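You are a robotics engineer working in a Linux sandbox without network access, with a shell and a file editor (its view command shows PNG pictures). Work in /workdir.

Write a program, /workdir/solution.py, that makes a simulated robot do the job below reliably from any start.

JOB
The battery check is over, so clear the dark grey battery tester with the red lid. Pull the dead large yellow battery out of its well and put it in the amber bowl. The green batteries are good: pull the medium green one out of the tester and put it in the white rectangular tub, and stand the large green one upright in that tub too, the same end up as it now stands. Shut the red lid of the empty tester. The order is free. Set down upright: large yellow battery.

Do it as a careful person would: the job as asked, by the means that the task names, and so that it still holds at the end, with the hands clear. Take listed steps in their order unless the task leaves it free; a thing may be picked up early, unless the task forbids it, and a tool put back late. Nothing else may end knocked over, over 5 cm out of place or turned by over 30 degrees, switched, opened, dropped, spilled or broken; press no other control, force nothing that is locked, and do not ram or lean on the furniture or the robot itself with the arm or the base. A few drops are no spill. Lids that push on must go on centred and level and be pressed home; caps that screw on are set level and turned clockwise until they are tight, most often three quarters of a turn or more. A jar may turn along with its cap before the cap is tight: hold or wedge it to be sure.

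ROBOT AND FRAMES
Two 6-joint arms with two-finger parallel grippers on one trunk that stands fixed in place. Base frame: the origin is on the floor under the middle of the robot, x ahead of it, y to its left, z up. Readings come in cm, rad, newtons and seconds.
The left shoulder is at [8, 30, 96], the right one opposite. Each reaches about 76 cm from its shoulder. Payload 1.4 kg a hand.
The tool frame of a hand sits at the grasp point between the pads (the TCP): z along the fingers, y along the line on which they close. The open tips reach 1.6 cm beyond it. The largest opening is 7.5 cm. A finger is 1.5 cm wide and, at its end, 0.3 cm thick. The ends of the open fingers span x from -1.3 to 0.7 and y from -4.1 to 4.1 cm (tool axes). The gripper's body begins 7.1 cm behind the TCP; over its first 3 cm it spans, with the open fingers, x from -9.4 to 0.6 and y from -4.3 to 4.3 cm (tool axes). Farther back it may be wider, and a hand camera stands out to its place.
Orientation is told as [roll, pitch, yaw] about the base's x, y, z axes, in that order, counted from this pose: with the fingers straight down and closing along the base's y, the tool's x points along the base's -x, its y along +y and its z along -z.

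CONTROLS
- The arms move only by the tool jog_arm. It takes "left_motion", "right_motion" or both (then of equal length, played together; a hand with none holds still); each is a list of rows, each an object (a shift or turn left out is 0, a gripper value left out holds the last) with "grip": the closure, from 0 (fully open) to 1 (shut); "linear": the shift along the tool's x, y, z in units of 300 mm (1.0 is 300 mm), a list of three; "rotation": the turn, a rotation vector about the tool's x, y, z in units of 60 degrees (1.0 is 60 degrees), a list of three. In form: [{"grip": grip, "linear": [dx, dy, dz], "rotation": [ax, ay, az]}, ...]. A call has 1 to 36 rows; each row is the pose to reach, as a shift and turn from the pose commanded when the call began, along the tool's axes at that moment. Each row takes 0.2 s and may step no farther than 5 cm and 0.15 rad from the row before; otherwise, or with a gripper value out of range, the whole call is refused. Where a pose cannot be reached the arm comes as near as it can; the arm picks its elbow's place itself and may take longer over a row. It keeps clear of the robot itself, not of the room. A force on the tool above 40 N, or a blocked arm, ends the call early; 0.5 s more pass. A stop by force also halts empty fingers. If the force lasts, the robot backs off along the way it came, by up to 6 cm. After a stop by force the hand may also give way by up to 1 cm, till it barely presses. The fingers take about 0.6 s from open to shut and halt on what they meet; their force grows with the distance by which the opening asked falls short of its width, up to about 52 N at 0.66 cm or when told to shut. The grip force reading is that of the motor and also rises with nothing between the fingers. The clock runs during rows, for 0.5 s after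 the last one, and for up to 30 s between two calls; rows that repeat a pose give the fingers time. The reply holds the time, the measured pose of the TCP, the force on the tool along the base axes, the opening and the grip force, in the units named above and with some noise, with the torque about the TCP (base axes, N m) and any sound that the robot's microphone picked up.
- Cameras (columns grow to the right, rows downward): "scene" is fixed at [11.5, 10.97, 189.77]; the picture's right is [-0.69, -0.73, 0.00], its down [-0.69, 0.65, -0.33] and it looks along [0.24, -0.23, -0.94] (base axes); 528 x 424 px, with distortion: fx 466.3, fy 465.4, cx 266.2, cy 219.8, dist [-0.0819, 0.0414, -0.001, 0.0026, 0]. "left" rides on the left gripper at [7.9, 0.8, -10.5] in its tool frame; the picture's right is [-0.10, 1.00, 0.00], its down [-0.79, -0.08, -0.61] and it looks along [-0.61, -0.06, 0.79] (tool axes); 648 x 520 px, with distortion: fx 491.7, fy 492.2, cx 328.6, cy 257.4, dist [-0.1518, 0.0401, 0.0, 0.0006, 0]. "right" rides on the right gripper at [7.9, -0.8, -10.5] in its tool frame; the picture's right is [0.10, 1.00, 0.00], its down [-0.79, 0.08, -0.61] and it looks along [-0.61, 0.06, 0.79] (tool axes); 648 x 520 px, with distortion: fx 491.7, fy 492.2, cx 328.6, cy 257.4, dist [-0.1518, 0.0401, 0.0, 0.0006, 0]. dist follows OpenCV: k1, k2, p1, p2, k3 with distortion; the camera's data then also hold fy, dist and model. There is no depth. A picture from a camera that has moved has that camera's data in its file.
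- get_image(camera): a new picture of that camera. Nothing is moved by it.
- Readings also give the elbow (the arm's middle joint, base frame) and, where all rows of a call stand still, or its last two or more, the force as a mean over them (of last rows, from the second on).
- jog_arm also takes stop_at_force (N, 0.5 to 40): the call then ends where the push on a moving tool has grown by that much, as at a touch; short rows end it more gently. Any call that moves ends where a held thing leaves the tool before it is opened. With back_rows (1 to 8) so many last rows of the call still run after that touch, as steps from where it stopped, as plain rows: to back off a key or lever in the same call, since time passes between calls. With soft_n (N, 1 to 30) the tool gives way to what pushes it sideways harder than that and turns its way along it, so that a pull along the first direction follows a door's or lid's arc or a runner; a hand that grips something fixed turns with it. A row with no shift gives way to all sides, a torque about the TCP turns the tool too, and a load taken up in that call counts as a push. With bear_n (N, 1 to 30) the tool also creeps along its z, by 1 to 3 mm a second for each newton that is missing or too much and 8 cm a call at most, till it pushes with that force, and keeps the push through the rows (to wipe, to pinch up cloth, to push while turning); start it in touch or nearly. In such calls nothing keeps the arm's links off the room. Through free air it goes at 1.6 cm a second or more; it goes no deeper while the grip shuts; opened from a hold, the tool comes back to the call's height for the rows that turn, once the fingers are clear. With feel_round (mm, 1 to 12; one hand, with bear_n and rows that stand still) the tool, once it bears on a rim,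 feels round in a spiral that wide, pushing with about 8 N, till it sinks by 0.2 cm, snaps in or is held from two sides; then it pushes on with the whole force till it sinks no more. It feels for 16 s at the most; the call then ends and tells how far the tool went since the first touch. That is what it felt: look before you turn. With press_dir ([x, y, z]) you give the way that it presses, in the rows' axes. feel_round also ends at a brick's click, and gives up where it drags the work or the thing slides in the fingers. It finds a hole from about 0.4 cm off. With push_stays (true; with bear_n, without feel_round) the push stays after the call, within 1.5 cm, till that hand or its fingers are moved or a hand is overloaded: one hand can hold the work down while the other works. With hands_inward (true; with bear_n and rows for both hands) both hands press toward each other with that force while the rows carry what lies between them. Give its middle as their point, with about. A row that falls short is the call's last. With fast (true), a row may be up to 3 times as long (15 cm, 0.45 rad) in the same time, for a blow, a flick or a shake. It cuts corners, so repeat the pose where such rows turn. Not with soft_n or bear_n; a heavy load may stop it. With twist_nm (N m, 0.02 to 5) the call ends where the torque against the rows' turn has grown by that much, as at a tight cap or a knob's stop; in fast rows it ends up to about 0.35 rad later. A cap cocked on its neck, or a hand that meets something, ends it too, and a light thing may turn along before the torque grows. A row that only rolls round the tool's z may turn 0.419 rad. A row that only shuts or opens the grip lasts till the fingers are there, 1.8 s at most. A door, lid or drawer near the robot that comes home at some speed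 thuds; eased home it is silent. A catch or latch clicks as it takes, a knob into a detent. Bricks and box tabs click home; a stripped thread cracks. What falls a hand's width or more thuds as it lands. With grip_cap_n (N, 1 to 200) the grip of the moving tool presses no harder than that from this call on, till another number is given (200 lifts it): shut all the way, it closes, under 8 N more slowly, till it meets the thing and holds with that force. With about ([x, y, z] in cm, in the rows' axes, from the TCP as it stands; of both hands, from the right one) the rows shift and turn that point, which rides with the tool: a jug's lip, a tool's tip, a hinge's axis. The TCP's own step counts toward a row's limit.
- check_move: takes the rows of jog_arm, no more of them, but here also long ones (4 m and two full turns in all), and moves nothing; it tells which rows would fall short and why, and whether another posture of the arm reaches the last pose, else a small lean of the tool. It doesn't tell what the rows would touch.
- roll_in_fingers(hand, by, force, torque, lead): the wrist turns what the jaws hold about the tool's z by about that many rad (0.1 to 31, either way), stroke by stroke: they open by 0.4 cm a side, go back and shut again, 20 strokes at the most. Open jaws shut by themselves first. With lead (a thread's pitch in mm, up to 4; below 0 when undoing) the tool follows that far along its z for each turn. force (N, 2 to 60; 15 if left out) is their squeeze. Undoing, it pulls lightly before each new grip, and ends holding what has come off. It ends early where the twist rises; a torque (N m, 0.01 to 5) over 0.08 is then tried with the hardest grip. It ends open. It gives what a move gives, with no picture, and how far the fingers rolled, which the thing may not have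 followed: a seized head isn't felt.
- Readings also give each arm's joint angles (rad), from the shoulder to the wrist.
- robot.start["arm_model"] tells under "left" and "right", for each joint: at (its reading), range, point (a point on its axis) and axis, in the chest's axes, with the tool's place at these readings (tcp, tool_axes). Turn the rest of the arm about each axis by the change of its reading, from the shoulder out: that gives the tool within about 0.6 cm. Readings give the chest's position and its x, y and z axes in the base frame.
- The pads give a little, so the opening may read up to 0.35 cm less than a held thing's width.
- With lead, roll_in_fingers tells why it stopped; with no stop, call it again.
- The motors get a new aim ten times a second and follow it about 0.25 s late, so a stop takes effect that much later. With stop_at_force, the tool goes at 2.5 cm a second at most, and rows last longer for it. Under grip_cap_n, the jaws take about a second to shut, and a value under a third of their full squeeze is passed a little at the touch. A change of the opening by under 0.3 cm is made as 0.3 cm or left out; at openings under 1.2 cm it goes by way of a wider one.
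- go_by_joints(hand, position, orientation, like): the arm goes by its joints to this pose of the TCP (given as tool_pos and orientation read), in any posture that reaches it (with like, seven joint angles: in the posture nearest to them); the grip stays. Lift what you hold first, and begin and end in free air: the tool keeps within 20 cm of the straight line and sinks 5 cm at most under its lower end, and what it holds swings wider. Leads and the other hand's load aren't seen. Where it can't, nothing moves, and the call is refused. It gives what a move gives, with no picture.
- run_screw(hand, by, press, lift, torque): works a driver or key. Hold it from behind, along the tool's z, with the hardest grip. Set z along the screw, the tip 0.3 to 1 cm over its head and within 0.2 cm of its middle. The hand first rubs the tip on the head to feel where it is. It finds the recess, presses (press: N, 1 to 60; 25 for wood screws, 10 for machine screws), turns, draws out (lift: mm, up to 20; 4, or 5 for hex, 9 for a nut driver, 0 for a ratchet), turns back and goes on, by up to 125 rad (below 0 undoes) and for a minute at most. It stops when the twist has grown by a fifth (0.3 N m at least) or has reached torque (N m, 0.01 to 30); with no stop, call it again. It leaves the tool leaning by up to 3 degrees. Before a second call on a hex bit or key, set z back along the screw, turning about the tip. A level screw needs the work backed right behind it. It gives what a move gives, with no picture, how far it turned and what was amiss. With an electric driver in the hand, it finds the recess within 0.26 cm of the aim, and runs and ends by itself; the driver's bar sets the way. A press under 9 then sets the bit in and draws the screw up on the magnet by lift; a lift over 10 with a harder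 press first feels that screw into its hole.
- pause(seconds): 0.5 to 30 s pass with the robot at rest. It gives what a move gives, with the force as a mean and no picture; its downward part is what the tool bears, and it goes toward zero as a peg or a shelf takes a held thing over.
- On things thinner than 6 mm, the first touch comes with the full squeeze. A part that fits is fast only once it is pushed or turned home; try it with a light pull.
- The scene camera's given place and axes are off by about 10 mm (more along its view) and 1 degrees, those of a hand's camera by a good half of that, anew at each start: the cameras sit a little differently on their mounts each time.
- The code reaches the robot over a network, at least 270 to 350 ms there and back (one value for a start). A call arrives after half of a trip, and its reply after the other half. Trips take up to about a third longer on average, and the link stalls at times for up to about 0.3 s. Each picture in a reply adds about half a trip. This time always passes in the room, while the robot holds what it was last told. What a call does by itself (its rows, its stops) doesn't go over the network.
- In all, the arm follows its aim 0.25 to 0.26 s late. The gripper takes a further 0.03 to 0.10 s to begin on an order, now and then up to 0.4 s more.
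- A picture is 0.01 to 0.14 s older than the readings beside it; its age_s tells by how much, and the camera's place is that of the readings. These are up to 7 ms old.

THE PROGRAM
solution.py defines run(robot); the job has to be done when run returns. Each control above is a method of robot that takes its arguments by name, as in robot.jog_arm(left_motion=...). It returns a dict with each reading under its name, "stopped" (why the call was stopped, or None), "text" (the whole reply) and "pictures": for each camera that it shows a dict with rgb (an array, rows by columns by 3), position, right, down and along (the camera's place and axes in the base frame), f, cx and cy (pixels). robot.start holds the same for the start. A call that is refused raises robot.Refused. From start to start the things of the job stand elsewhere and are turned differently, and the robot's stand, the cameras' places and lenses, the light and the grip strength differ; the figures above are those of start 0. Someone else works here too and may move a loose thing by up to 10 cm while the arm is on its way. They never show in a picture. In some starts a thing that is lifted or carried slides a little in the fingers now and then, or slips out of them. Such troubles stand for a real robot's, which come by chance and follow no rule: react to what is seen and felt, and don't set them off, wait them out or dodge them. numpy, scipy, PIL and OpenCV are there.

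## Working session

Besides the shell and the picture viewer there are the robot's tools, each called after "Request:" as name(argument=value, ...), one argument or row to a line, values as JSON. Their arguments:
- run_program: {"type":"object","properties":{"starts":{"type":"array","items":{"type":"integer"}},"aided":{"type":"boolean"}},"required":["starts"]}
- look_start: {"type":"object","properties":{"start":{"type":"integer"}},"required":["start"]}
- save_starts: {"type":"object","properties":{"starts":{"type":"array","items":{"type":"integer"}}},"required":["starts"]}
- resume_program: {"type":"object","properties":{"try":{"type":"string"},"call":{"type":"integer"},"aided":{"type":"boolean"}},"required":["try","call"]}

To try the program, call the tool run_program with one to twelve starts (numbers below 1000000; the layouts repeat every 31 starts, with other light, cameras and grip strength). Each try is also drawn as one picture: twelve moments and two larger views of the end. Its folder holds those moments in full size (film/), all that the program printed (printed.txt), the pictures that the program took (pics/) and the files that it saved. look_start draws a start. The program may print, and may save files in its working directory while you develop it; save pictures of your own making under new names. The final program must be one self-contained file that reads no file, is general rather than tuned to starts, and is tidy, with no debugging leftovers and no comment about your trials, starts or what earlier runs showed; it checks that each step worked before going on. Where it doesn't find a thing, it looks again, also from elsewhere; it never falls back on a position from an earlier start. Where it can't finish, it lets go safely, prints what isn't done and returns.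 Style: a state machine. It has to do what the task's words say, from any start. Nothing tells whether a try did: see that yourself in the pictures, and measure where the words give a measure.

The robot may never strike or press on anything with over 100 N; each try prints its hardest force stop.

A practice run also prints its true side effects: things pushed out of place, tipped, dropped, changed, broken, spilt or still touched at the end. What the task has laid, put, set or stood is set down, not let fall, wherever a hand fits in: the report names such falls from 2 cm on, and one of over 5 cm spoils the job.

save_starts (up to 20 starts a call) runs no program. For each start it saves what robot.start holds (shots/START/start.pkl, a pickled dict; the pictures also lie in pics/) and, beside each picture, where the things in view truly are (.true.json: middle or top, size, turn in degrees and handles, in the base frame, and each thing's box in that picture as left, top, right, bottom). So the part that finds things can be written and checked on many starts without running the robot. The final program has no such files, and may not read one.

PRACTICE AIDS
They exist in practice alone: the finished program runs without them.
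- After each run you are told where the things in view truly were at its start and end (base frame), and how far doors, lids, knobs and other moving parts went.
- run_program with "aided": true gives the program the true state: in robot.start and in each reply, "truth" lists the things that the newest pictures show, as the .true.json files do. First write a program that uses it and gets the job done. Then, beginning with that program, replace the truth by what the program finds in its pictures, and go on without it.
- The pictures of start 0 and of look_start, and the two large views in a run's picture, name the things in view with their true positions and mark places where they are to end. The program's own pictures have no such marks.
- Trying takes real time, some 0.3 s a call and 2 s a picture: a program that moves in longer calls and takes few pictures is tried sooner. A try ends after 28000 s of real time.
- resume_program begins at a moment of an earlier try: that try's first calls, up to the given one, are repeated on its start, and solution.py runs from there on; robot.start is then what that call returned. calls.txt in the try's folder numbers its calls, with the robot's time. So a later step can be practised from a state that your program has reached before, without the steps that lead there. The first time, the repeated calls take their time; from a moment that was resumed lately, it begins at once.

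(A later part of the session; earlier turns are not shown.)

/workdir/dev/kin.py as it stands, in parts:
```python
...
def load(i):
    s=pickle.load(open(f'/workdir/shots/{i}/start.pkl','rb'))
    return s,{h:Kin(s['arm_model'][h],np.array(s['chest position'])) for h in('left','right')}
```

View /workdir/runs/002_start1/film.png

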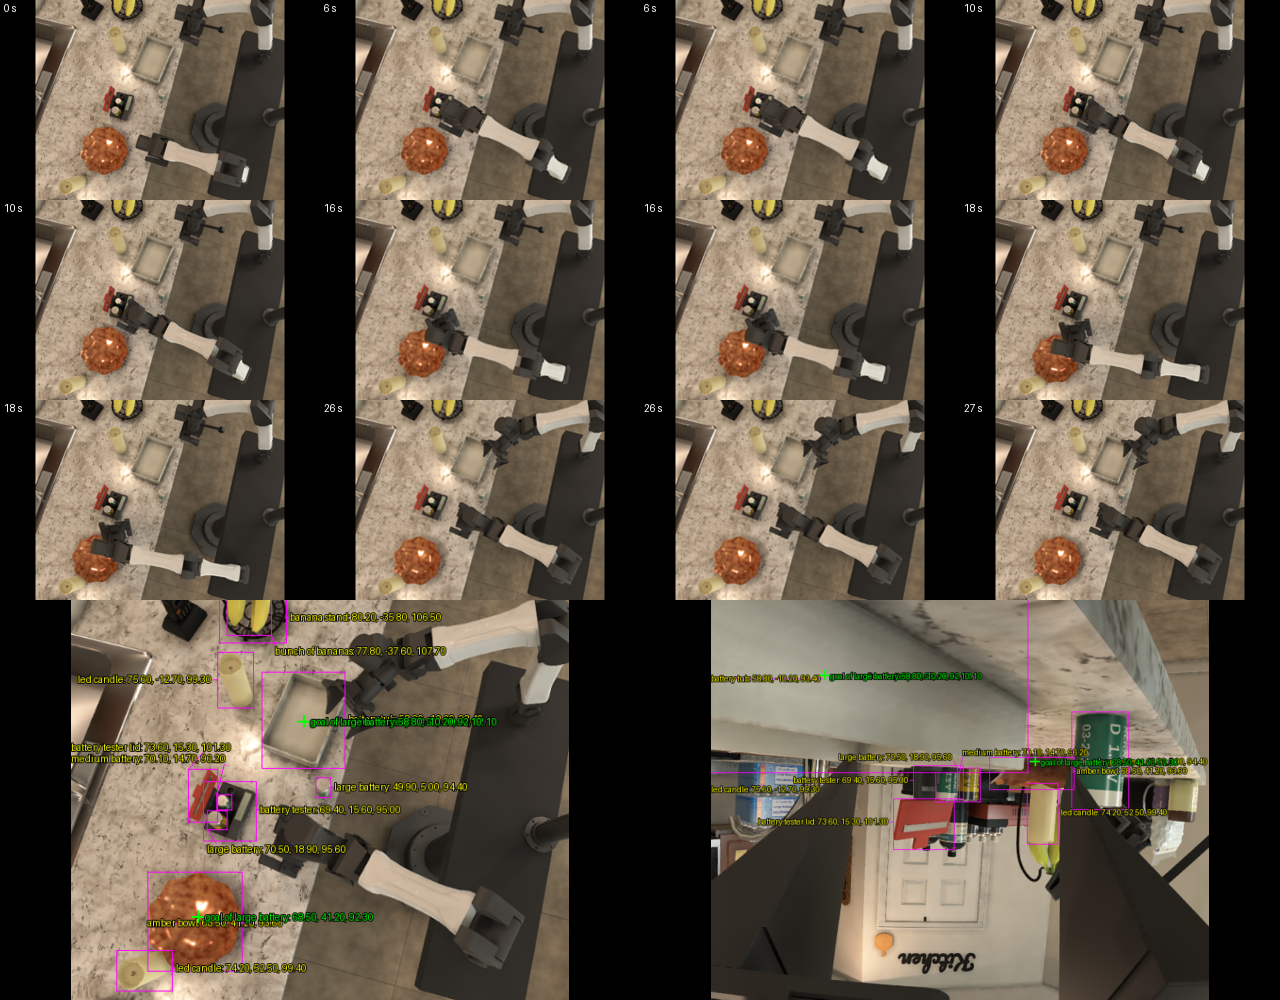

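```bash
cd /workdir; cat > hm.py <<'E'
import sys
from PIL import Image, ImageDraw
out=sys.argv[1]; cols=int(sys.argv[2]); scale=float(sys.argv[3]); fs=sys.argv[4:]
ims=[Image.open(f).convert('RGB') for f in fs]
ims=[i.rotate(180) if i.width==648 else i for i in ims]
ims=[i.resize((int(i.width*scale),int(i.height*scale)),Image.LANCZOS) for i in ims]
w=max(i.width for i in ims);h=max(i.height for i in ims)
rows=(len(ims)+cols-1)//cols
M=Image.new('RGB',(w*cols,h*rows))
for k,i in enumerate(ims):
    ImageDraw.Draw(i).text((3,3),fs[k][-34:],fill=(255,255,0))
    M.paste(i,((k%cols)*w,(k//cols)*h))
M.save(out)
E
python3 hm.py v/a.png 2 1 runs/002_start1/pics/{003,006,008,010}_left.png
```

```text
(no output)
```

View /workdir/v/a.png

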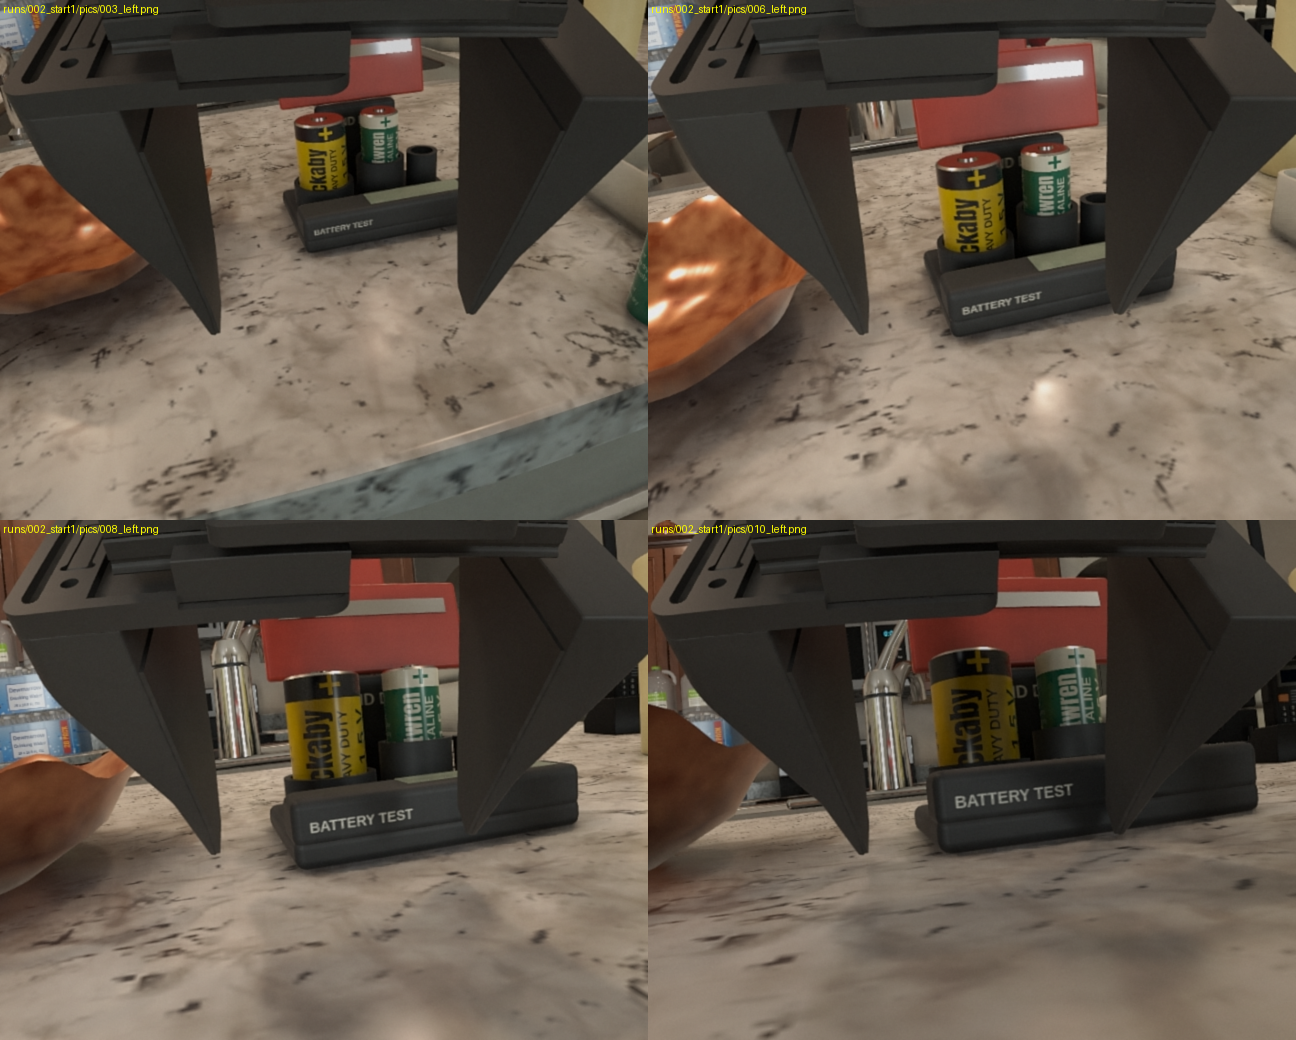

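```bash
cd /workdir; cat > dev/base.py <<'E'
import numpy as np, pickle, time, os, sys
from scipy.spatial.transform import Rotation as Rot
R0=np.diag([-1.,1.,-1.])
D=np.radians
UP=np.array([0,0,1.])
def rot(v): return Rot.from_rotvec(v).as_matrix()
def rv(R): return Rot.from_matrix(R).as_rotvec()
def rpy2R(o): return Rot.from_euler('xyz',o).as_matrix()@R0
def R2rpy(R): return Rot.from_matrix(R@R0).as_euler('xyz')
def toolR(yaw,tilt): return rpy2R([0,-D(tilt),D(yaw)])
def unit(v): return v/np.linalg.norm(v)
def wrap(a): return (a+np.pi)%(2*np.pi)-np.pi
class Kin:
    def __init__(s,m,chest):
        idx=[i for i in range(7) if np.linalg.norm(m['axis'][i])>0.5]
        s.idx=idx
        s.at=np.array(m['at'])[idx]; s.rng=np.array(m['range'])[idx]
        s.pt=np.array(m['point'])[idx]+chest; s.ax=np.array(m['axis'])[idx]; s.ax/=np.linalg.norm(s.ax,axis=1)[:,None]
        s.p0=np.array(m['tcp'])+chest; s.R0=Rot.from_matrix(np.array(m['tool_axes']).T).as_matrix()
        a5=s.ax[4]; W=s.pt[4]+a5*((s.pt[5]-s.pt[4])@a5)
        s.w=s.R0.T@(W-s.p0); s.base=s.pt[0]
        s.out=np.linalg.norm((s.pt[1]-s.base)[:2]); s.h=s.pt[1][2]
        s.l=[np.linalg.norm(s.pt[2]-s.pt[1]),np.linalg.norm(s.pt[3]-s.pt[2]),np.linalg.norm(W-s.pt[3])]
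        s.a0=s.angles(s.p0,s.R0)[0]
        s.sg=np.ones(6)
        for i in range(6):
            q=s.at.copy(); q[i]+=0.01
            s.sg[i]=np.sign(wrap(s.angles(*s.fk(q)[:2])[0]-s.a0)[i])
    def angles(s,p,R):
        W=p+R@s.w; d=W-s.base; az=np.arctan2(d[1],d[0])
        u=np.array([np.cos(az),np.sin(az),0]); n=np.array([-u[1],u[0],0]); z=R[:,2]
        f3=np.arctan2(z[2],z@u); beta=np.arcsin(np.clip(z@n,-1,1))
        r=np.hypot(d[0],d[1])-s.out-s.l[2]*np.cos(f3); h=W[2]-s.h-s.l[2]*np.sin(f3)
        dist=np.hypot(r,h); a,b=s.l[:2]
        bend=np.arccos(np.clip((dist**2-a*a-b*b)/(2*a*b),-1,1))
        f1=np.arctan2(h,r)+np.arctan2(b*np.sin(bend),a+b*np.cos(bend))
        a5=-np.sin(f3)*u+np.cos(f3)*UP
        roll=np.arctan2(a5@R[:,1],-a5@R[:,0])
        return np.array([az,f1,bend,f3-f1+bend,beta,roll]),a+b-dist
    def ik(s,p,R):
        a,slack=s.angles(np.asarray(p,float),R)
        q=s.at+s.sg*wrap(a-s.a0)
        return q,min((q-s.rng[:,0]).min(),(s.rng[:,1]-q).min()),slack
    def ok(s,p,R):
        q,m,sl=s.ik(p,R); return m>0.02 and sl>0.1
    def fk(s,q):
        R=np.eye(3);t=np.zeros(3);P=[];A=[]
        for i in range(6):
            P.append(R@s.pt[i]+t);A.append(R@s.ax[i])
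            Q=rot(s.ax[i]*(q[i]-s.at[i])); t=t+R@(s.pt[i]-Q@s.pt[i]); R=R@Q
        return R@s.p0+t,R@s.R0,np.array(P),np.array(A)
LOG=[];MOV=[]
class Hand:
    def __init__(s,robot,name):
        s.r=robot;s.n=name;s.last=robot.start
        s.k=Kin(ARM[name] if 'arm_model' not in robot.start else robot.start['arm_model'][name],np.array(robot.start['chest position']))
        s.p,s.R=s.meas(); s.g=None
    def meas(s): return np.array(s.last[s.n+'_tool_pos'],float),rpy2R(s.last[s.n+'_orientation'])
    def q(s): return np.array(s.last[s.n+'_joint angles'])[s.k.idx]
    def note(s,tag):
        p,R=s.meas(); L=s.last;n=s.n
        qc=s.k.ik(s.p,s.R)[0]
        MOV.append(dict(hand=n,tag=tag,p=s.p,R=s.R,qc=qc,q=s.q(),last={k:v for k,v in L.items() if k!='pictures'}))
        extra=[l for l in L['text'].split('\n') if not l.startswith(('left_','right_','chest','clock')) and 'joints allow' not in l]
        print(f"{tag:8s} t={L['clock']:.1f} cmd={np.round(s.p,2)} err={np.round(p-s.p,2)} dq={np.round(1000*(s.q()-qc)).astype(int)} F={L[n+'_ft_force']} M={L[n+'_moment']} w={L[n+'_width']} gf={L[n+'_finger_force']} stop={L['stopped']}",extra or '')
    def move(s,p,R=None,grip=None,step=2.5,astep=0.12,tag='move',**kw):
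        p=np.array(p,float); R=s.R if R is None else R
        d=s.R.T@(p-s.p); w=rv(s.R.T@R)
        n=int(max(1,np.ceil(np.linalg.norm(d)/step),np.ceil(np.linalg.norm(w)/astep)))
        if n>36:
            s.move((p+s.p)/2,s.R@rot(w/2),grip,step,astep,tag,**kw); return s.move(p,R,grip,step,astep,tag,**kw)
        for k in range(1,n+1):
            if not s.k.ok(s.p+s.R@d*k/n,s.R@rot(w*k/n)): raise RuntimeError(f'unreachable {tag} {p} row {k}/{n} {s.k.ik(s.p+s.R@d*k/n,s.R@rot(w*k/n))}')
        rows=[dict(linear=list(d*k/n/30),rotation=list(w*k/n/D(60))) for k in range(1,n+1)]
        if grip is not None:
            for r in rows: r['grip']=grip
        s.last=s.r.jog_arm(**{s.n+'_motion':rows},**kw); s.p,s.R=p,R
        s.note(tag); return s.last
    def settle(s,p,R,tol=0.12,n=5):
        for i in range(n):
            pm,Rm=s.meas()
            if np.linalg.norm(pm-p)<tol: break
            s.move(s.p+p-pm,R@Rm.T@s.R,tag='settle')
    def pic(s,cam=None,tag=''):
        r=s.r.get_image(camera=cam or s.n)
        LOG.append(dict(tag=tag,cam=cam or s.n,reply=r,last={k:v for k,v in s.last.items() if k!='pictures'}))
        return r
def dump():
    pickle.dump((LOG,MOV),open('log.pkl','wb'))
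def thing(robot,name,i=0):
    return [t for t in robot.start['truth'] if t['name']==name][i]
def gr(w): return 1-w/7.5
E
cat > dev/t1.py <<'E'
from base import *
s=pickle.load(open('/workdir/shots/0/start.pkl','rb'))
rng=np.random.default_rng(0)
for h in('left','right'):
    K=Kin(s['arm_model'][h],np.array(s['chest position'])); print(K.w,K.l,K.out,K.h,K.sg)
    e=[]
    for i in range(300):
        q=np.array([rng.uniform(-1,1),rng.uniform(0,1.2),rng.uniform(.5,2),rng.uniform(-.5,1.5),rng.uniform(.5,2.6),rng.uniform(-2,2)])
        p,R,_,_=K.fk(q); e.append(np.abs(K.ik(p,R)[0]-q))
    print(np.round(np.median(e,0),4),np.round(np.max(e,0),4))
E
cd dev; python3 t1.py; cd ..
cat > dev/e2.py <<'E'
def run(robot):
  try:
    L=Hand(robot,'left')
    piv=np.array(thing(robot,'battery tester lid')['pivot'])
    L.move(L.p+[0,0,10])
    Y=piv+[-3,3.4,-1.6]
    L.move(Y+[-22,4,12],toolR(-10,30)); L.pic()
    L.move(Y+[-14,2,8],toolR(-10,38)); L.pic()
    L.move(Y+[-10,-3,8],toolR(15,48)); L.pic()
    L.move(Y+[-8,-7,8],toolR(10,55)); L.pic()
    L.move(Y+[-6,4,7],toolR(-45,55)); L.pic()
    L.move(Y+[-4,7,7],toolR(-65,62)); L.pic()
    L.move(Y+[-8,1,6],toolR(-10,50)); L.pic(); L.pic('scene')
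    R=toolR(-10,52)
    a=np.array([np.cos(D(-10)),np.sin(D(-10)),0])
    L.move(Y-5*a+[0,0,0.5],R,grip=gr(4.6)); L.settle(Y-5*a,R); L.pic()
    L.move(L.p+2*a,R); L.pic()
  finally: dump()
E
cat dev/base.py dev/e2.py > solution.py
```

```text
[-4.40397134e+00  7.10955407e-04 -1.66262108e+01] [np.float64(26.40433676500889), np.float64(25.232397825018538), np.float64(7.406258354698985)] 2.0 95.98 [-1. -1.  1. -1.  1. -1.]
[0.0001 0.0001 0.0001 0.0002 0.     0.0001] [0.0001 0.0009 0.002  0.0011 0.0001 0.0002]
[-4.39835233e+00  1.73363928e-03 -1.66350897e+01] [np.float64(26.396505450532654), np.float64(25.228804965752936), np.float64(7.399934666722313)] 2.0041955992367613 95.98 [ 1. -1.  1. -1. -1.  1.]
[0.0001 0.0002 0.0003 0.0002 0.     0.0002] [0.0005 0.0013 0.0025 0.0013 0.0002 0.0005]
```

Request:
run_program(
  starts=[1],
  aided=true,
)

```text
start 1: the program crashed; ended at 13 s after 11 calls; force stops 0; side effects: none; picture: runs/003_start1/film.png
truly, at the start (base frame, cm): large battery middle [67.0, 18.4, 95.6], turned -90.0 degrees; amber bowl middle [66.9, 36.1, 93.6], turned -91.0 degrees; medium battery middle [67.0, 14.2, 96.2], turned -90.0 degrees; battery tub middle [58.6, -10.3, 93.4], turned 84.0 degrees; large battery middle [49.9, 5.0, 94.4], turned -103.0 degrees; battery tester lid middle [70.4, 15.0, 101.3], turned to 100.0 degrees (shut 0.0, open 100.0); battery tester middle [66.2, 15.0, 95.0], turned -90.0 degrees; led candle middle [75.6, -12.7, 99.3], turned 60.0 degrees; led candle middle [74.1, 52.4, 99.4], turned 10.0 degrees; bunch of bananas middle [77.8, -37.6, 107.7], turned -90.0 degrees; banana stand middle [80.2, -35.8, 106.5], turned -90.0 degrees
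truly, at the end (base frame, cm): large battery middle [67.0, 18.4, 95.6], turned -90.0 degrees; amber bowl middle [66.9, 36.1, 93.6], turned -91.0 degrees; medium battery middle [67.0, 14.2, 96.2], turned -90.0 degrees; battery tub middle [58.6, -10.3, 93.4], turned 84.0 degrees; large battery middle [49.9, 5.0, 94.4], turned -103.0 degrees; battery tester lid middle [70.4, 15.0, 101.3], turned to 100.0 degrees (shut 0.0, open 100.0); battery tester middle [66.2, 15.0, 95.0], turned -90.0 degrees; led candle middle [74.1, 52.4, 99.4], turned 10.0 degrees; headlamp middle [65.4, -54.4, 95.8], turned -96.0 degrees; led candle middle [75.6, -12.7, 99.3], turned 60.0 degrees; headlamp band middle [69.0, -60.7, 93.1], its own corners [[63.3, -58.0, 91.5], [64.1, -50.4, 91.5], [64.1, -50.4, 94.7], [63.3, -58.0, 94.7]], 18% lying open; bunch of bananas middle [77.8, -37.6, 107.7], turned -90.0 degrees; banana stand middle [80.2, -35.8, 106.5], turned -90.0 degrees; led candle middle [74.4, -53.5, 100.6], turned 110.0 degrees
truly, parts that move: battery tester lid turns from 0 (shut) to 100 (open) degrees: 100 at the start, 100 to 100 on the way, 100 at the end
move     t=1.7 cmd=[39.63 29.94 98.59] err=[ 0.   -0.04 -0.36] dq=[ 1  8  5 -2  0  0] F=[-1.1, 0.1, -2.9] M=[0.0, -0.07, 0.0] w=7.49 gf=0.0 stop=None 
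move     t=3.8 cmd=[ 45.   22.4 109.5] err=[ 0.    0.31 -0.54] dq=[-10  11   1   9  -8  -8] F=[4.2, -0.6, 2.2] M=[-0.01, 0.04, -0.03] w=7.49 gf=0.0 stop=None 
move     t=5.9 cmd=[ 53.   20.4 105.5] err=[-0.19  0.31  0.08] dq=[-7 -4  0 11 -5 -4] F=[1.4, -0.7, -0.1] M=[-0.01, 0.1, 0.0] w=7.49 gf=0.0 stop=None 
move     t=8.0 cmd=[ 57.   15.4 105.5] err=[-0.09  0.2   0.23] dq=[ -6 -15  18 -11 -10  -5] F=[-6.6, 3.8, -2.2] M=[-0.04, -0.02, -0.05] w=7.49 gf=0.0 stop=None 
move     t=9.7 cmd=[ 59.   11.4 105.5] err=[-0.14  0.1   0.61] dq=[ -4 -13  -2   8  -7   8] F=[-7.6, 4.7, -3.9] M=[-0.05, -0.01, -0.02] w=7.49 gf=0.0 stop=None 
move     t=12.6 cmd=[ 61.   22.4 104.5] err=[-0.05  0.    0.24] dq=[  2 -10  10  -7  11  10] F=[-12.4, -1.7, -5.8] M=[0.04, -0.03, 0.11] w=7.49 gf=0.0 stop=None 
Traceback (most recent call last):
  File "solution.py", line 104, in run
    L.move(Y+[-4,7,7],toolR(-65,62)); L.pic()
    ~~~~~~^^^^^^^^^^^^^^^^^^^^^^^^^^
  File "solution.py", line 73, in move
    if not s.k.ok(s.p+s.R@d*k/n,s.R@rot(w*k/n)): raise RuntimeError(f'unreachable {tag} {p} row {k}/{n} {s.k.ik(s.p+s.R@d*k/n,s.R@rot(w*k/n))}')
                                                 ^^^^^^^^^^^^^^^^^^^^^^^^^^^^^^^^^^^^^^^^^^^^^^^^^^^^^^^^^^^^^^^^^^^^^^^^^^^^^^^^^^^^^^^^^^^^^^^
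RuntimeError: unreachable move [ 63.   25.4 104.5] row 3/4 (array([-0.10438153,  1.03120869,  0.23998694,  1.25397955,  0.65356749,
       -0.83743601]), np.float64(0.20507693744973765), np.float64(-0.1717289539590965))
```

```bash
cd /workdir; sed -i 's/    L.move(Y+\[-4,7,7\],toolR(-65,62)); L.pic()/    L.move(Y+[-5,8,7],toolR(-65,68)); L.pic()/' dev/e2.py; cat dev/base.py dev/e2.py > solution.py
```

```text
(no output)
```

Request:
run_program(
  starts=[1],
  aided=true,
)

```text
start 1: the program ran to its end; ended at 23 s after 21 calls; force stops 0; side effects: none; picture: runs/004_start1/film.png
truly, at the start (base frame, cm): large battery middle [67.0, 18.4, 95.6], turned -90.0 degrees; amber bowl middle [66.9, 36.1, 93.6], turned -91.0 degrees; medium battery middle [67.0, 14.2, 96.2], turned -90.0 degrees; battery tub middle [58.6, -10.3, 93.4], turned 84.0 degrees; large battery middle [49.9, 5.0, 94.4], turned -103.0 degrees; battery tester lid middle [70.4, 15.0, 101.3], turned to 100.0 degrees (shut 0.0, open 100.0); battery tester middle [66.2, 15.0, 95.0], turned -90.0 degrees; led candle middle [75.6, -12.7, 99.3], turned 60.0 degrees; led candle middle [74.1, 52.4, 99.4], turned 10.0 degrees; bunch of bananas middle [77.8, -37.6, 107.7], turned -90.0 degrees; banana stand middle [80.2, -35.8, 106.5], turned -90.0 degrees
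truly, at the end (base frame, cm): large battery middle [67.0, 18.4, 95.6], turned -90.0 degrees; amber bowl middle [66.9, 36.1, 93.6], turned -91.0 degrees; medium battery middle [67.0, 14.2, 96.2], turned -90.0 degrees; battery tub middle [58.6, -10.3, 93.4], turned 84.0 degrees; large battery middle [49.9, 5.0, 94.4], turned -103.0 degrees; battery tester lid middle [70.4, 15.0, 101.3], turned to 100.0 degrees (shut 0.0, open 100.0); battery tester middle [66.2, 15.0, 95.0], turned -90.0 degrees; led candle middle [75.6, -12.7, 99.3], turned 60.0 degrees; led candle middle [74.1, 52.4, 99.4], turned 10.0 degrees; bunch of bananas middle [77.8, -37.6, 107.7], turned -90.0 degrees; banana stand middle [80.2, -35.8, 106.5], turned -90.0 degrees
truly, parts that move: battery tester lid turns from 0 (shut) to 100 (open) degrees: 100 at the start, 100 to 100 on the way, 100 at the end; headlamp head turns from 0 (shut) to 60 (open) degrees: 0 at the start, 0 to 0 on the way, 0 at the end; tap lever turns from 0 (shut) to 35 (open) degrees: 0 at the start, 0 to 0 on the way, 0 at the end
move     t=1.7 cmd=[39.63 29.94 98.59] err=[ 0.04 -0.01 -0.38] dq=[-1  8  5 -4  0  0] F=[-1.5, -0.1, -1.7] M=[0.0, -0.06, 0.01] w=7.49 gf=0.0 stop=None 
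move     t=3.8 cmd=[ 45.   22.4 109.5] err=[ 0.02  0.31 -0.46] dq=[-12  11  -1   9 -14  -8] F=[4.6, -0.8, 2.6] M=[-0.01, 0.05, 0.0] w=7.49 gf=0.0 stop=None 
move     t=5.9 cmd=[ 53.   20.4 105.5] err=[-0.14  0.33  0.26] dq=[-7 -7  0  7 -5 -4] F=[3.8, -1.6, 2.0] M=[0.01, 0.08, 0.04] w=7.49 gf=0.0 stop=None 
move     t=8.0 cmd=[ 57.   15.4 105.5] err=[-0.06  0.19  0.29] dq=[ -6 -15  14  -9  -8  -5] F=[3.5, -0.5, 2.7] M=[0.0, 0.09, -0.08] w=7.49 gf=0.0 stop=None 
move     t=9.7 cmd=[ 59.   11.4 105.5] err=[-0.16  0.11  0.51] dq=[ -2 -11  -2   8  -7   6] F=[1.3, -0.4, 1.5] M=[0.01, 0.11, 0.02] w=7.49 gf=0.0 stop=None 
move     t=12.6 cmd=[ 61.   22.4 104.5] err=[-0.1  -0.05  0.18] dq=[  2 -11  13  -7   4   5] F=[-10.3, -1.3, -4.8] M=[0.04, -0.02, 0.1] w=7.49 gf=0.0 stop=None 
move     t=14.7 cmd=[ 62.   26.4 104.5] err=[-0.03 -0.08 -0.46] dq=[ 2  9 -2  7  5 10] F=[-5.9, -2.2, -1.5] M=[0.09, 0.03, 0.07] w=7.49 gf=0.0 stop=None 
move     t=17.8 cmd=[ 59.   19.4 103.5] err=[0.1  0.18 0.16] dq=[-6 -4  4 -6 -4 -4] F=[-4.1, 1.3, -2.5] M=[-0.05, -0.04, -0.09] w=7.49 gf=0.1 stop=None 
move     t=20.1 cmd=[62.08 19.27 98.  ] err=[ 0.03 -0.09  0.79] dq=[  2 -10 -10   8   2   3] F=[-4.3, -0.6, 0.4] M=[0.02, 0.07, 0.02] w=4.6 gf=0.1 stop=None 
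settle   t=21.1 cmd=[62.04 19.36 96.71] err=[ 0.1  -0.1   0.75] dq=[ 2 -8 -9  6  5  6] F=[5.3, -2.1, 2.5] M=[0.03, 0.1, 0.07] w=4.6 gf=0.1 stop=None 
move     t=22.6 cmd=[64.01 19.01 96.71] err=[-0.02 -0.02  0.32] dq=[ 0 -6  2  0  4  4] F=[-10.4, 0.9, -1.8] M=[0.0, -0.06, 0.08] w=4.6 gf=0.1 stop=None
```

```bash
cd /workdir; cat > dev/ov.py <<'E'
from base import *
import cv2
def project(pic,P):
    d=np.atleast_2d(P)-pic['position']
    x=d@pic['right']/(d@pic['along']); y=d@pic['down']/(d@pic['along'])
    k1,k2,p1,p2,k3=pic['dist']; r2=x*x+y*y; f=1+k1*r2+k2*r2*r2+k3*r2**3
    return np.c_[pic['cx']+pic['f']*(x*f+2*p1*x*y+p2*(r2+2*x*x)),pic['cy']+pic['fy']*(y*f+p1*(r2+2*y*y)+2*p2*x*y)]
if __name__=='__main__':
    run=sys.argv[1]
    LOG,MOV=pickle.load(open(run+'/log.pkl','rb'))
    ims=[]
    for e in LOG:
        if e['cam']=='scene': continue
        pic=e['reply']['pictures'][e['cam']]; im=pic['rgb'].copy()
        a=np.linspace(0,6.3,40)
        for t in e['reply']['truth']:
            if t['name'].endswith('battery'):
                for z in t['foot_top_z']:
                    r=t['size'][0]/2
                    P=np.c_[t['centre'][0]+r*np.cos(a),t['centre'][1]+r*np.sin(a),0*a+z]
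                    if ((P-pic['position'])@pic['along']).min()>2: cv2.polylines(im,[(project(pic,P)*16).astype(np.int32)],True,(0,255,255),1,cv2.LINE_AA,4)
        h=e['cam'];p=np.array(e['last'][h+'_tool_pos']);R=rpy2R(e['last'][h+'_orientation']);w=e['last'][h+'_width']
        for q in ([0,0,0],[0,w/2,1.6],[0,-w/2,1.6]):
            u=project(pic,p+R@np.array(q))[0]; cv2.circle(im,(int(u[0]),int(u[1])),3,(255,0,255),-1)
        ims.append(im[::-1,::-1])
    while len(ims)%3: ims.append(ims[0]*0)
    M=np.vstack([np.hstack(ims[i:i+3]) for i in range(0,len(ims),3)])
    cv2.imwrite('/workdir/v/a.png',M[...,::-1])
E
python3 dev/ov.py runs/004_start1; ls runs/004_start1/pics | grep png
```

```text
000_left.png
000_right.png
000_scene.png
003_left.png
006_left.png
008_left.png
010_left.png
013_left.png
015_left.png
018_left.png
019_scene.png
022_left.png
024_left.png
```

View /workdir/v/a.png

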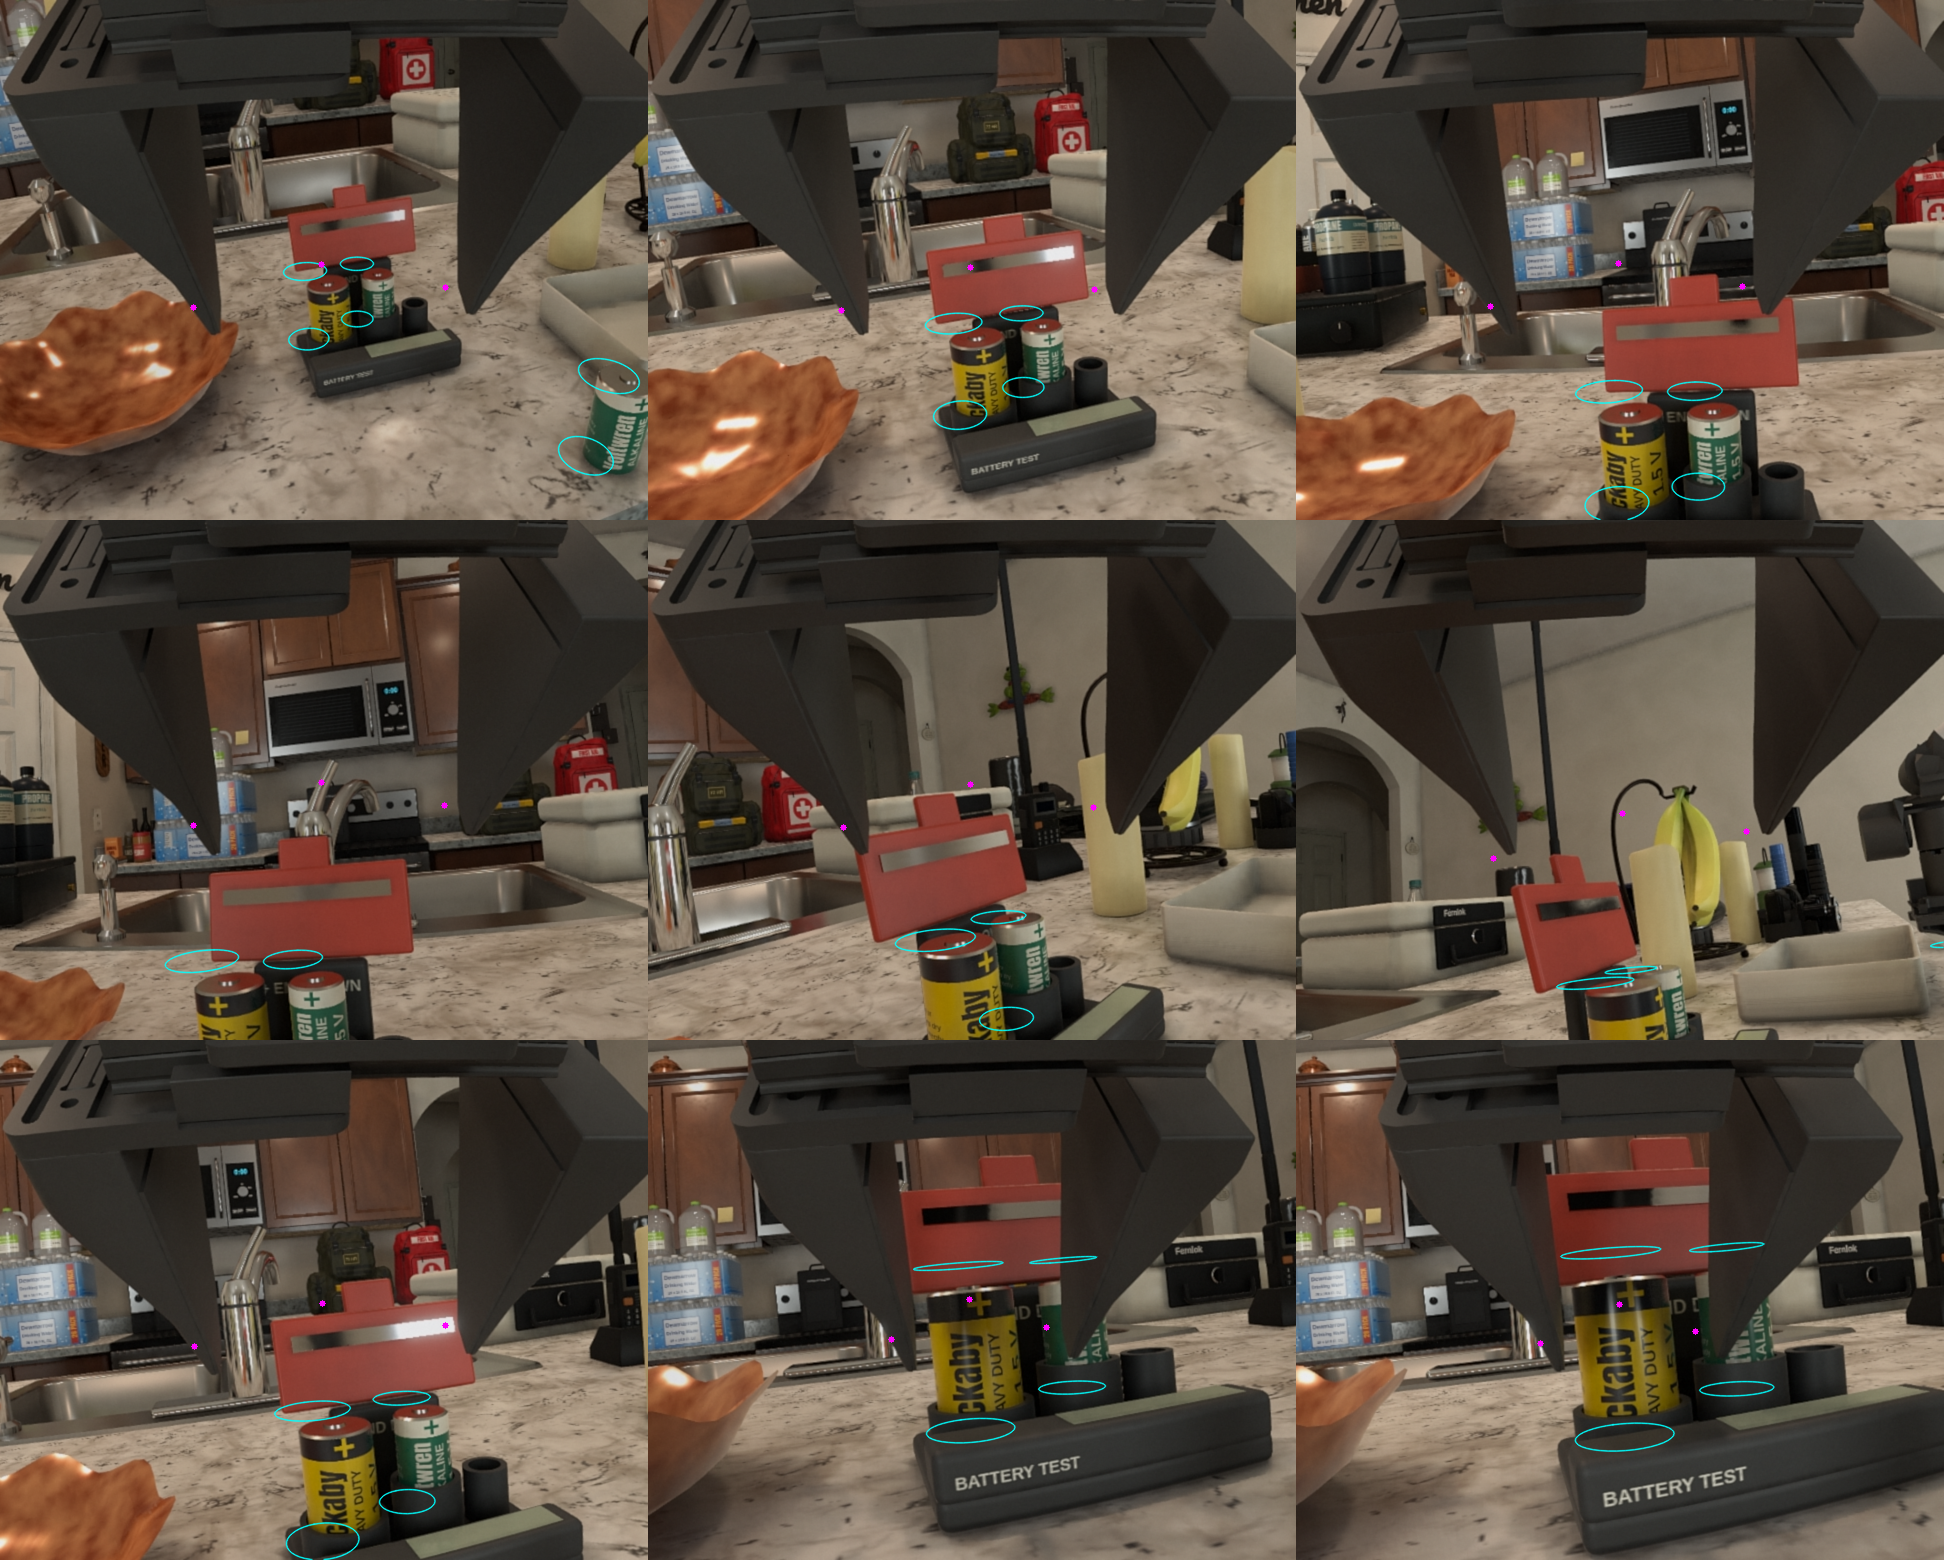

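```bash
cd /workdir; cat > dev/e3.py <<'E'
def tr(r,names=('large battery','medium battery','battery tester','battery tester lid')):
    print('    ',[(t['name'],t['centre'],t.get('tilt'),t.get('yaw'),t.get('now')) for t in r['truth'] if t['name'] in names])
def run(robot):
  try:
    L=Hand(robot,'left')
    piv=np.array(thing(robot,'battery tester lid')['pivot'])
    L.move(L.p+[0,0,10])
    Y=piv+[-3,3.4,-1.9]
    L.move(Y+[-14,2,8],toolR(-10,38))
    R=toolR(-10,52)
    a=np.array([np.cos(D(-10)),np.sin(D(-10)),0])
    L.move(Y-5*a+[0,0,0.5],R,grip=gr(4.6)); L.settle(Y-5*a,R)
    L.move(L.p+5*a,R,step=0.7); L.settle(Y,R); tr(L.pic())
    L.move(L.p,grip=1,tag='grip'); tr(L.pic())
    for i in range(7):
        L.move(L.p+[0,0,0.7],step=0.35,tag='pull'); tr(L.pic('scene'))
    tr(L.pic())
  finally: dump()
E
cat dev/base.py dev/e3.py > solution.py
```

```text
(no output)
```

Request:
run_program(
  starts=[1],
  aided=true,
)

```text
start 1: the program ran to its end; ended at 27 s after 25 calls; force stops 0; side effects: d cell3 is still touched; picture: runs/005_start1/film.png
truly, at the start (base frame, cm): large battery middle [67.0, 18.4, 95.6], turned -90.0 degrees; amber bowl middle [66.9, 36.1, 93.6], turned -91.0 degrees; medium battery middle [67.0, 14.2, 96.2], turned -90.0 degrees; battery tub middle [58.6, -10.3, 93.4], turned 84.0 degrees; large battery middle [49.9, 5.0, 94.4], turned -103.0 degrees; battery tester lid middle [70.4, 15.0, 101.3], turned to 100.0 degrees (shut 0.0, open 100.0); battery tester middle [66.2, 15.0, 95.0], turned -90.0 degrees; led candle middle [75.6, -12.7, 99.3], turned 60.0 degrees; led candle middle [74.1, 52.4, 99.4], turned 10.0 degrees; bunch of bananas middle [77.8, -37.6, 107.7], turned -90.0 degrees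; banana stand middle [80.2, -35.8, 106.5], turned -90.0 degrees
truly, at the end (base frame, cm): large battery middle [66.5, 18.2, 99.4], turned -90.0 degrees; amber bowl middle [66.9, 36.1, 93.6], turned -91.0 degrees; medium battery middle [66.8, 14.1, 96.2], turned -104.0 degrees; battery tub middle [58.6, -10.3, 93.4], turned 84.0 degrees; large battery middle [49.9, 5.0, 94.4], turned -103.0 degrees; battery tester lid middle [70.2, 15.1, 101.3], turned to 100.0 degrees (shut 0.0, open 100.0); battery tester middle [65.9, 14.9, 95.0], turned -87.0 degrees; led candle middle [75.6, -12.7, 99.3], turned 60.0 degrees; led candle middle [74.1, 52.4, 99.4], turned 10.0 degrees; tap lever middle [106.4, 19.9, 106.8], turned to 0.0 degrees (shut 0.0, open 35.0); bunch of bananas middle [77.8, -37.6, 107.7], turned -90.0 degrees; banana stand middle [80.2, -35.8, 106.5], turned -90.0 degrees
truly, parts that move: battery tester lid turns from 0 (shut) to 100 (open) degrees: 100 at the start, 100 to 100 on the way, 100 at the end; tap lever turns from 0 (shut) to 35 (open) degrees: 0 at the start, 0 to 0 on the way, 0 at the end
-0.35  0.18 -0.85] dq=[-1  6  7 15  4  4] F=[-7.4, 1.7, -4.2] M=[-0.04, -0.11, 0.04] w=3.19 gf=54.9 stop=None 
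     [('large battery', [66.6, 18.2, 96.3], 3, -90.0, None), ('medium battery', [66.8, 14.1, 96.2], 0, -104.0, None), ('large battery', [49.9, 5.0, 94.4], 0, -103.0, None), ('battery tester lid', [70.2, 15.1, 101.3], None, None, 100.0), ('battery tester', [65.9, 14.9, 95.0], 0, -88.0, None)]
pull     t=20.7 cmd=[66.95 18.34 99.43] err=[-0.36  0.2  -0.77] dq=[-1  7  3 22  4  4] F=[-7.4, 1.7, -3.7] M=[-0.04, -0.06, 0.02] w=3.19 gf=55.4 stop=None 
     [('large battery', [66.5, 18.2, 97.1], 3, -90.0, None), ('medium battery', [66.8, 14.1, 96.2], 0, -104.0, None), ('large battery', [49.9, 5.0, 94.4], 0, -103.0, None), ('battery tester lid', [70.2, 15.1, 101.3], None, None, 100.0), ('battery tester', [65.9, 14.9, 95.0], 0, -87.0, None)]
pull     t=22.6 cmd=[ 66.95  18.34 100.13] err=[-0.44  0.2  -0.86] dq=[-1  4  6 21  4  4] F=[-7.4, 0.3, -4.1] M=[0.03, -0.05, 0.03] w=3.19 gf=54.9 stop=None 
     [('large battery', [66.5, 18.2, 97.7], 3, -90.0, None), ('medium battery', [66.8, 14.1, 96.2], 0, -104.0, None), ('large battery', [49.9, 5.0, 94.4], 0, -103.0, None), ('battery tester lid', [70.2, 15.1, 101.3], None, None, 100.0), ('battery tester', [65.9, 14.9, 95.0], 0, -87.0, None)]
pull     t=24.5 cmd=[ 66.95  18.34 100.83] err=[-0.4   0.21 -0.77] dq=[-1  6  3 24  2  4] F=[-7.6, 2.1, -3.8] M=[-0.01, -0.06, 0.04] w=3.19 gf=54.8 stop=None 
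     [('large battery', [66.5, 18.2, 98.5], 3, -90.0, None), ('medium battery', [66.8, 14.1, 96.2], 0, -104.0, None), ('large battery', [49.9, 5.0, 94.4], 0, -103.0, None), ('battery tester lid', [70.2, 15.1, 101.3], None, None, 100.0), ('battery tester', [65.9, 14.9, 95.0], 0, -87.0, None)]
pull     t=26.4 cmd=[ 66.95  18.34 101.53] err=[-0.42  0.22 -0.66] dq=[-3  8 -8 33  2  4] F=[-15.3, 3.1, -6.1] M=[0.0, -0.08, 0.02] w=3.19 gf=54.7 stop=None 
     [('large battery', [66.5, 18.2, 99.4], 3, -90.0, None), ('medium battery', [66.8, 14.1, 96.2], 0, -104.0, None), ('large battery', [49.9, 5.0, 94.4], 0, -103.0, None), ('battery tester lid', [70.2, 15.1, 101.3], None, None, 100.0), ('battery tester', [65.9, 14.9, 95.0], 0, -87.0, None)]
     [('large battery', [66.5, 18.2, 99.4], 3, -90.0, None), ('medium battery', [66.8, 14.1, 96.2], 0, -104.0, None), ('large battery', [49.9, 5.0, 94.4], 0, -103.0, None), ('battery tester lid', [70.2, 15.1, 101.3], None, None, 100.0), ('battery tester', [65.9, 14.9, 95.0], 0, -87.0, None)]
```

```bash
cd /workdir; head -16 runs/005_start1/printed.txt | cut -c1-330; ls runs/005_start1/pics | grep left.png; python3 hm.py v/a.png 3 0.8 $(ls runs/005_start1/pics/*left.png | tail -3)
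```

```text
move     t=1.7 cmd=[39.63 29.94 98.59] err=[ 0.   -0.04 -0.36] dq=[ 1  8  5 -2  0  0] F=[-1.1, 0.1, -2.9] M=[0.0, -0.07, 0.0] w=7.49 gf=0.0 stop=None 
move     t=4.1 cmd=[ 53.   20.4 105.2] err=[-0.09  0.26 -0.51] dq=[-9  6  3  7 -9  3] F=[-6.0, 2.0, -4.5] M=[-0.04, -0.01, -0.07] w=7.49 gf=0.0 stop=None 
move     t=5.9 cmd=[62.08 19.27 97.7 ] err=[-0.12 -0.12  0.77] dq=[  3 -14  -4  10   0   5] F=[-2.4, 0.1, 1.0] M=[-0.01, 0.07, 0.0] w=4.6 gf=0.1 stop=None 
settle   t=7.0 cmd=[62.19 19.39 96.43] err=[-0.11 -0.2   0.76] dq=[  4 -18   6  -1   0  10] F=[-2.8, 0.4, 1.2] M=[-0.02, 0.09, -0.02] w=4.6 gf=0.0 stop=None 
move     t=9.4 cmd=[67.12 18.52 96.43] err=[-0.02 -0.02  0.65] dq=[  0 -15   9  -6   6   6] F=[-8.8, 1.0, -1.6] M=[-0.08, -0.06, 0.06] w=4.6 gf=0.1 stop=None 
settle   t=10.4 cmd=[67.02 18.42 96.55] err=[0.05 0.06 0.57] dq=[ -2 -14  12 -12   3   6] F=[-12.9, 2.9, -2.7] M=[-0.03, -0.1, 0.05] w=4.6 gf=0.1 stop=None 
settle   t=11.4 cmd=[66.95 18.34 96.63] err=[0.06 0.09 0.52] dq=[ -1 -13  13 -15   6   9] F=[-6.7, 1.1, -1.7] M=[-0.02, -0.06, 0.01] w=4.6 gf=0.2 stop=None 
     [('large battery', [67.1, 18.3, 95.6], 0, -90.0, None), ('medium battery', [67.2, 14.0, 96.3], 6, -107.0, None), ('large battery', [49.9, 5.0, 94.4], 0, -103.0, None), ('battery tester lid', [70.6, 14.9, 101.3], None, None, 100.0), ('battery tester', [66.3, 14.9, 95.0], 0, -90.0, None)]
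grip     t=13.1 cmd=[66.95 18.34 96.63] err=[0.07 0.18 0.53] dq=[-3 -8  3 -3  6  4] F=[-8.8, 1.7, -0.4] M=[-0.03, -0.12, 0.04] w=3.19 gf=54.9 stop=None 
     [('large battery', [67.0, 18.1, 95.7], 1, -90.0, None), ('medium battery', [67.2, 14.1, 96.2], 0, -106.0, None), ('large battery', [49.9, 5.0, 94.4], 0, -103.0, None), ('battery tester lid', [70.5, 14.9, 101.3], None, None, 100.0), ('battery tester', [66.3, 14.9, 95.0], 0, -90.0, None)]
pull     t=15.0 cmd=[66.95 18.34 97.33] err=[-0.14  0.07 -0.14] dq=[ 1 -3  6  4  6  4] F=[-13.4, 2.8, -3.2] M=[-0.02, -0.14, 0.01] w=3.19 gf=54.7 stop=None 
     [('large battery', [66.8, 18.2, 95.7], 2, -90.0, None), ('medium battery', [67.0, 14.1, 96.2], 0, -105.0, None), ('large battery', [49.9, 5.0, 94.4], 0, -103.0, None), ('battery tester lid', [70.4, 14.9, 101.3], None, None, 100.0), ('battery tester', [66.2, 14.9, 95.0], 0, -89.0, None)]
pull     t=16.9 cmd=[66.95 18.34 98.03] err=[-0.29  0.18 -0.61] dq=[-1  3  6 13  4  4] F=[-8.2, 1.9, -3.8] M=[0.0, -0.12, 0.03] w=3.19 gf=54.9 stop=None 
     [('large battery', [66.6, 18.2, 95.9], 3, -90.0, None), ('medium battery', [66.9, 14.1, 96.2], 0, -104.0, None), ('large battery', [49.9, 5.0, 94.4], 0, -103.0, None), ('battery tester lid', [70.3, 15.0, 101.3], None, None, 100.0), ('battery tester', [66.0, 14.9, 95.0], 0, -88.0, None)]
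pull     t=18.8 cmd=[66.95 18.34 98.73] err=[-0.35  0.18 -0.85] dq=[-1  6  7 15  4  4] F=[-7.4, 1.7, -4.2] M=[-0.04, -0.11, 0.04] w=3.19 gf=54.9 stop=None 
     [('large battery', [66.6, 18.2, 96.3], 3, -90.0, None), ('medium battery', [66.8, 14.1, 96.2], 0, -104.0, None), ('large battery', [49.9, 5.0, 94.4], 0, -103.0, None), ('battery tester lid', [70.2, 15.1, 101.3], None, None, 100.0), ('battery tester', [65.9, 14.9, 95.0], 0, -88.0, None)]
000_left.png
010_left.png
012_left.png
027_left.png
```

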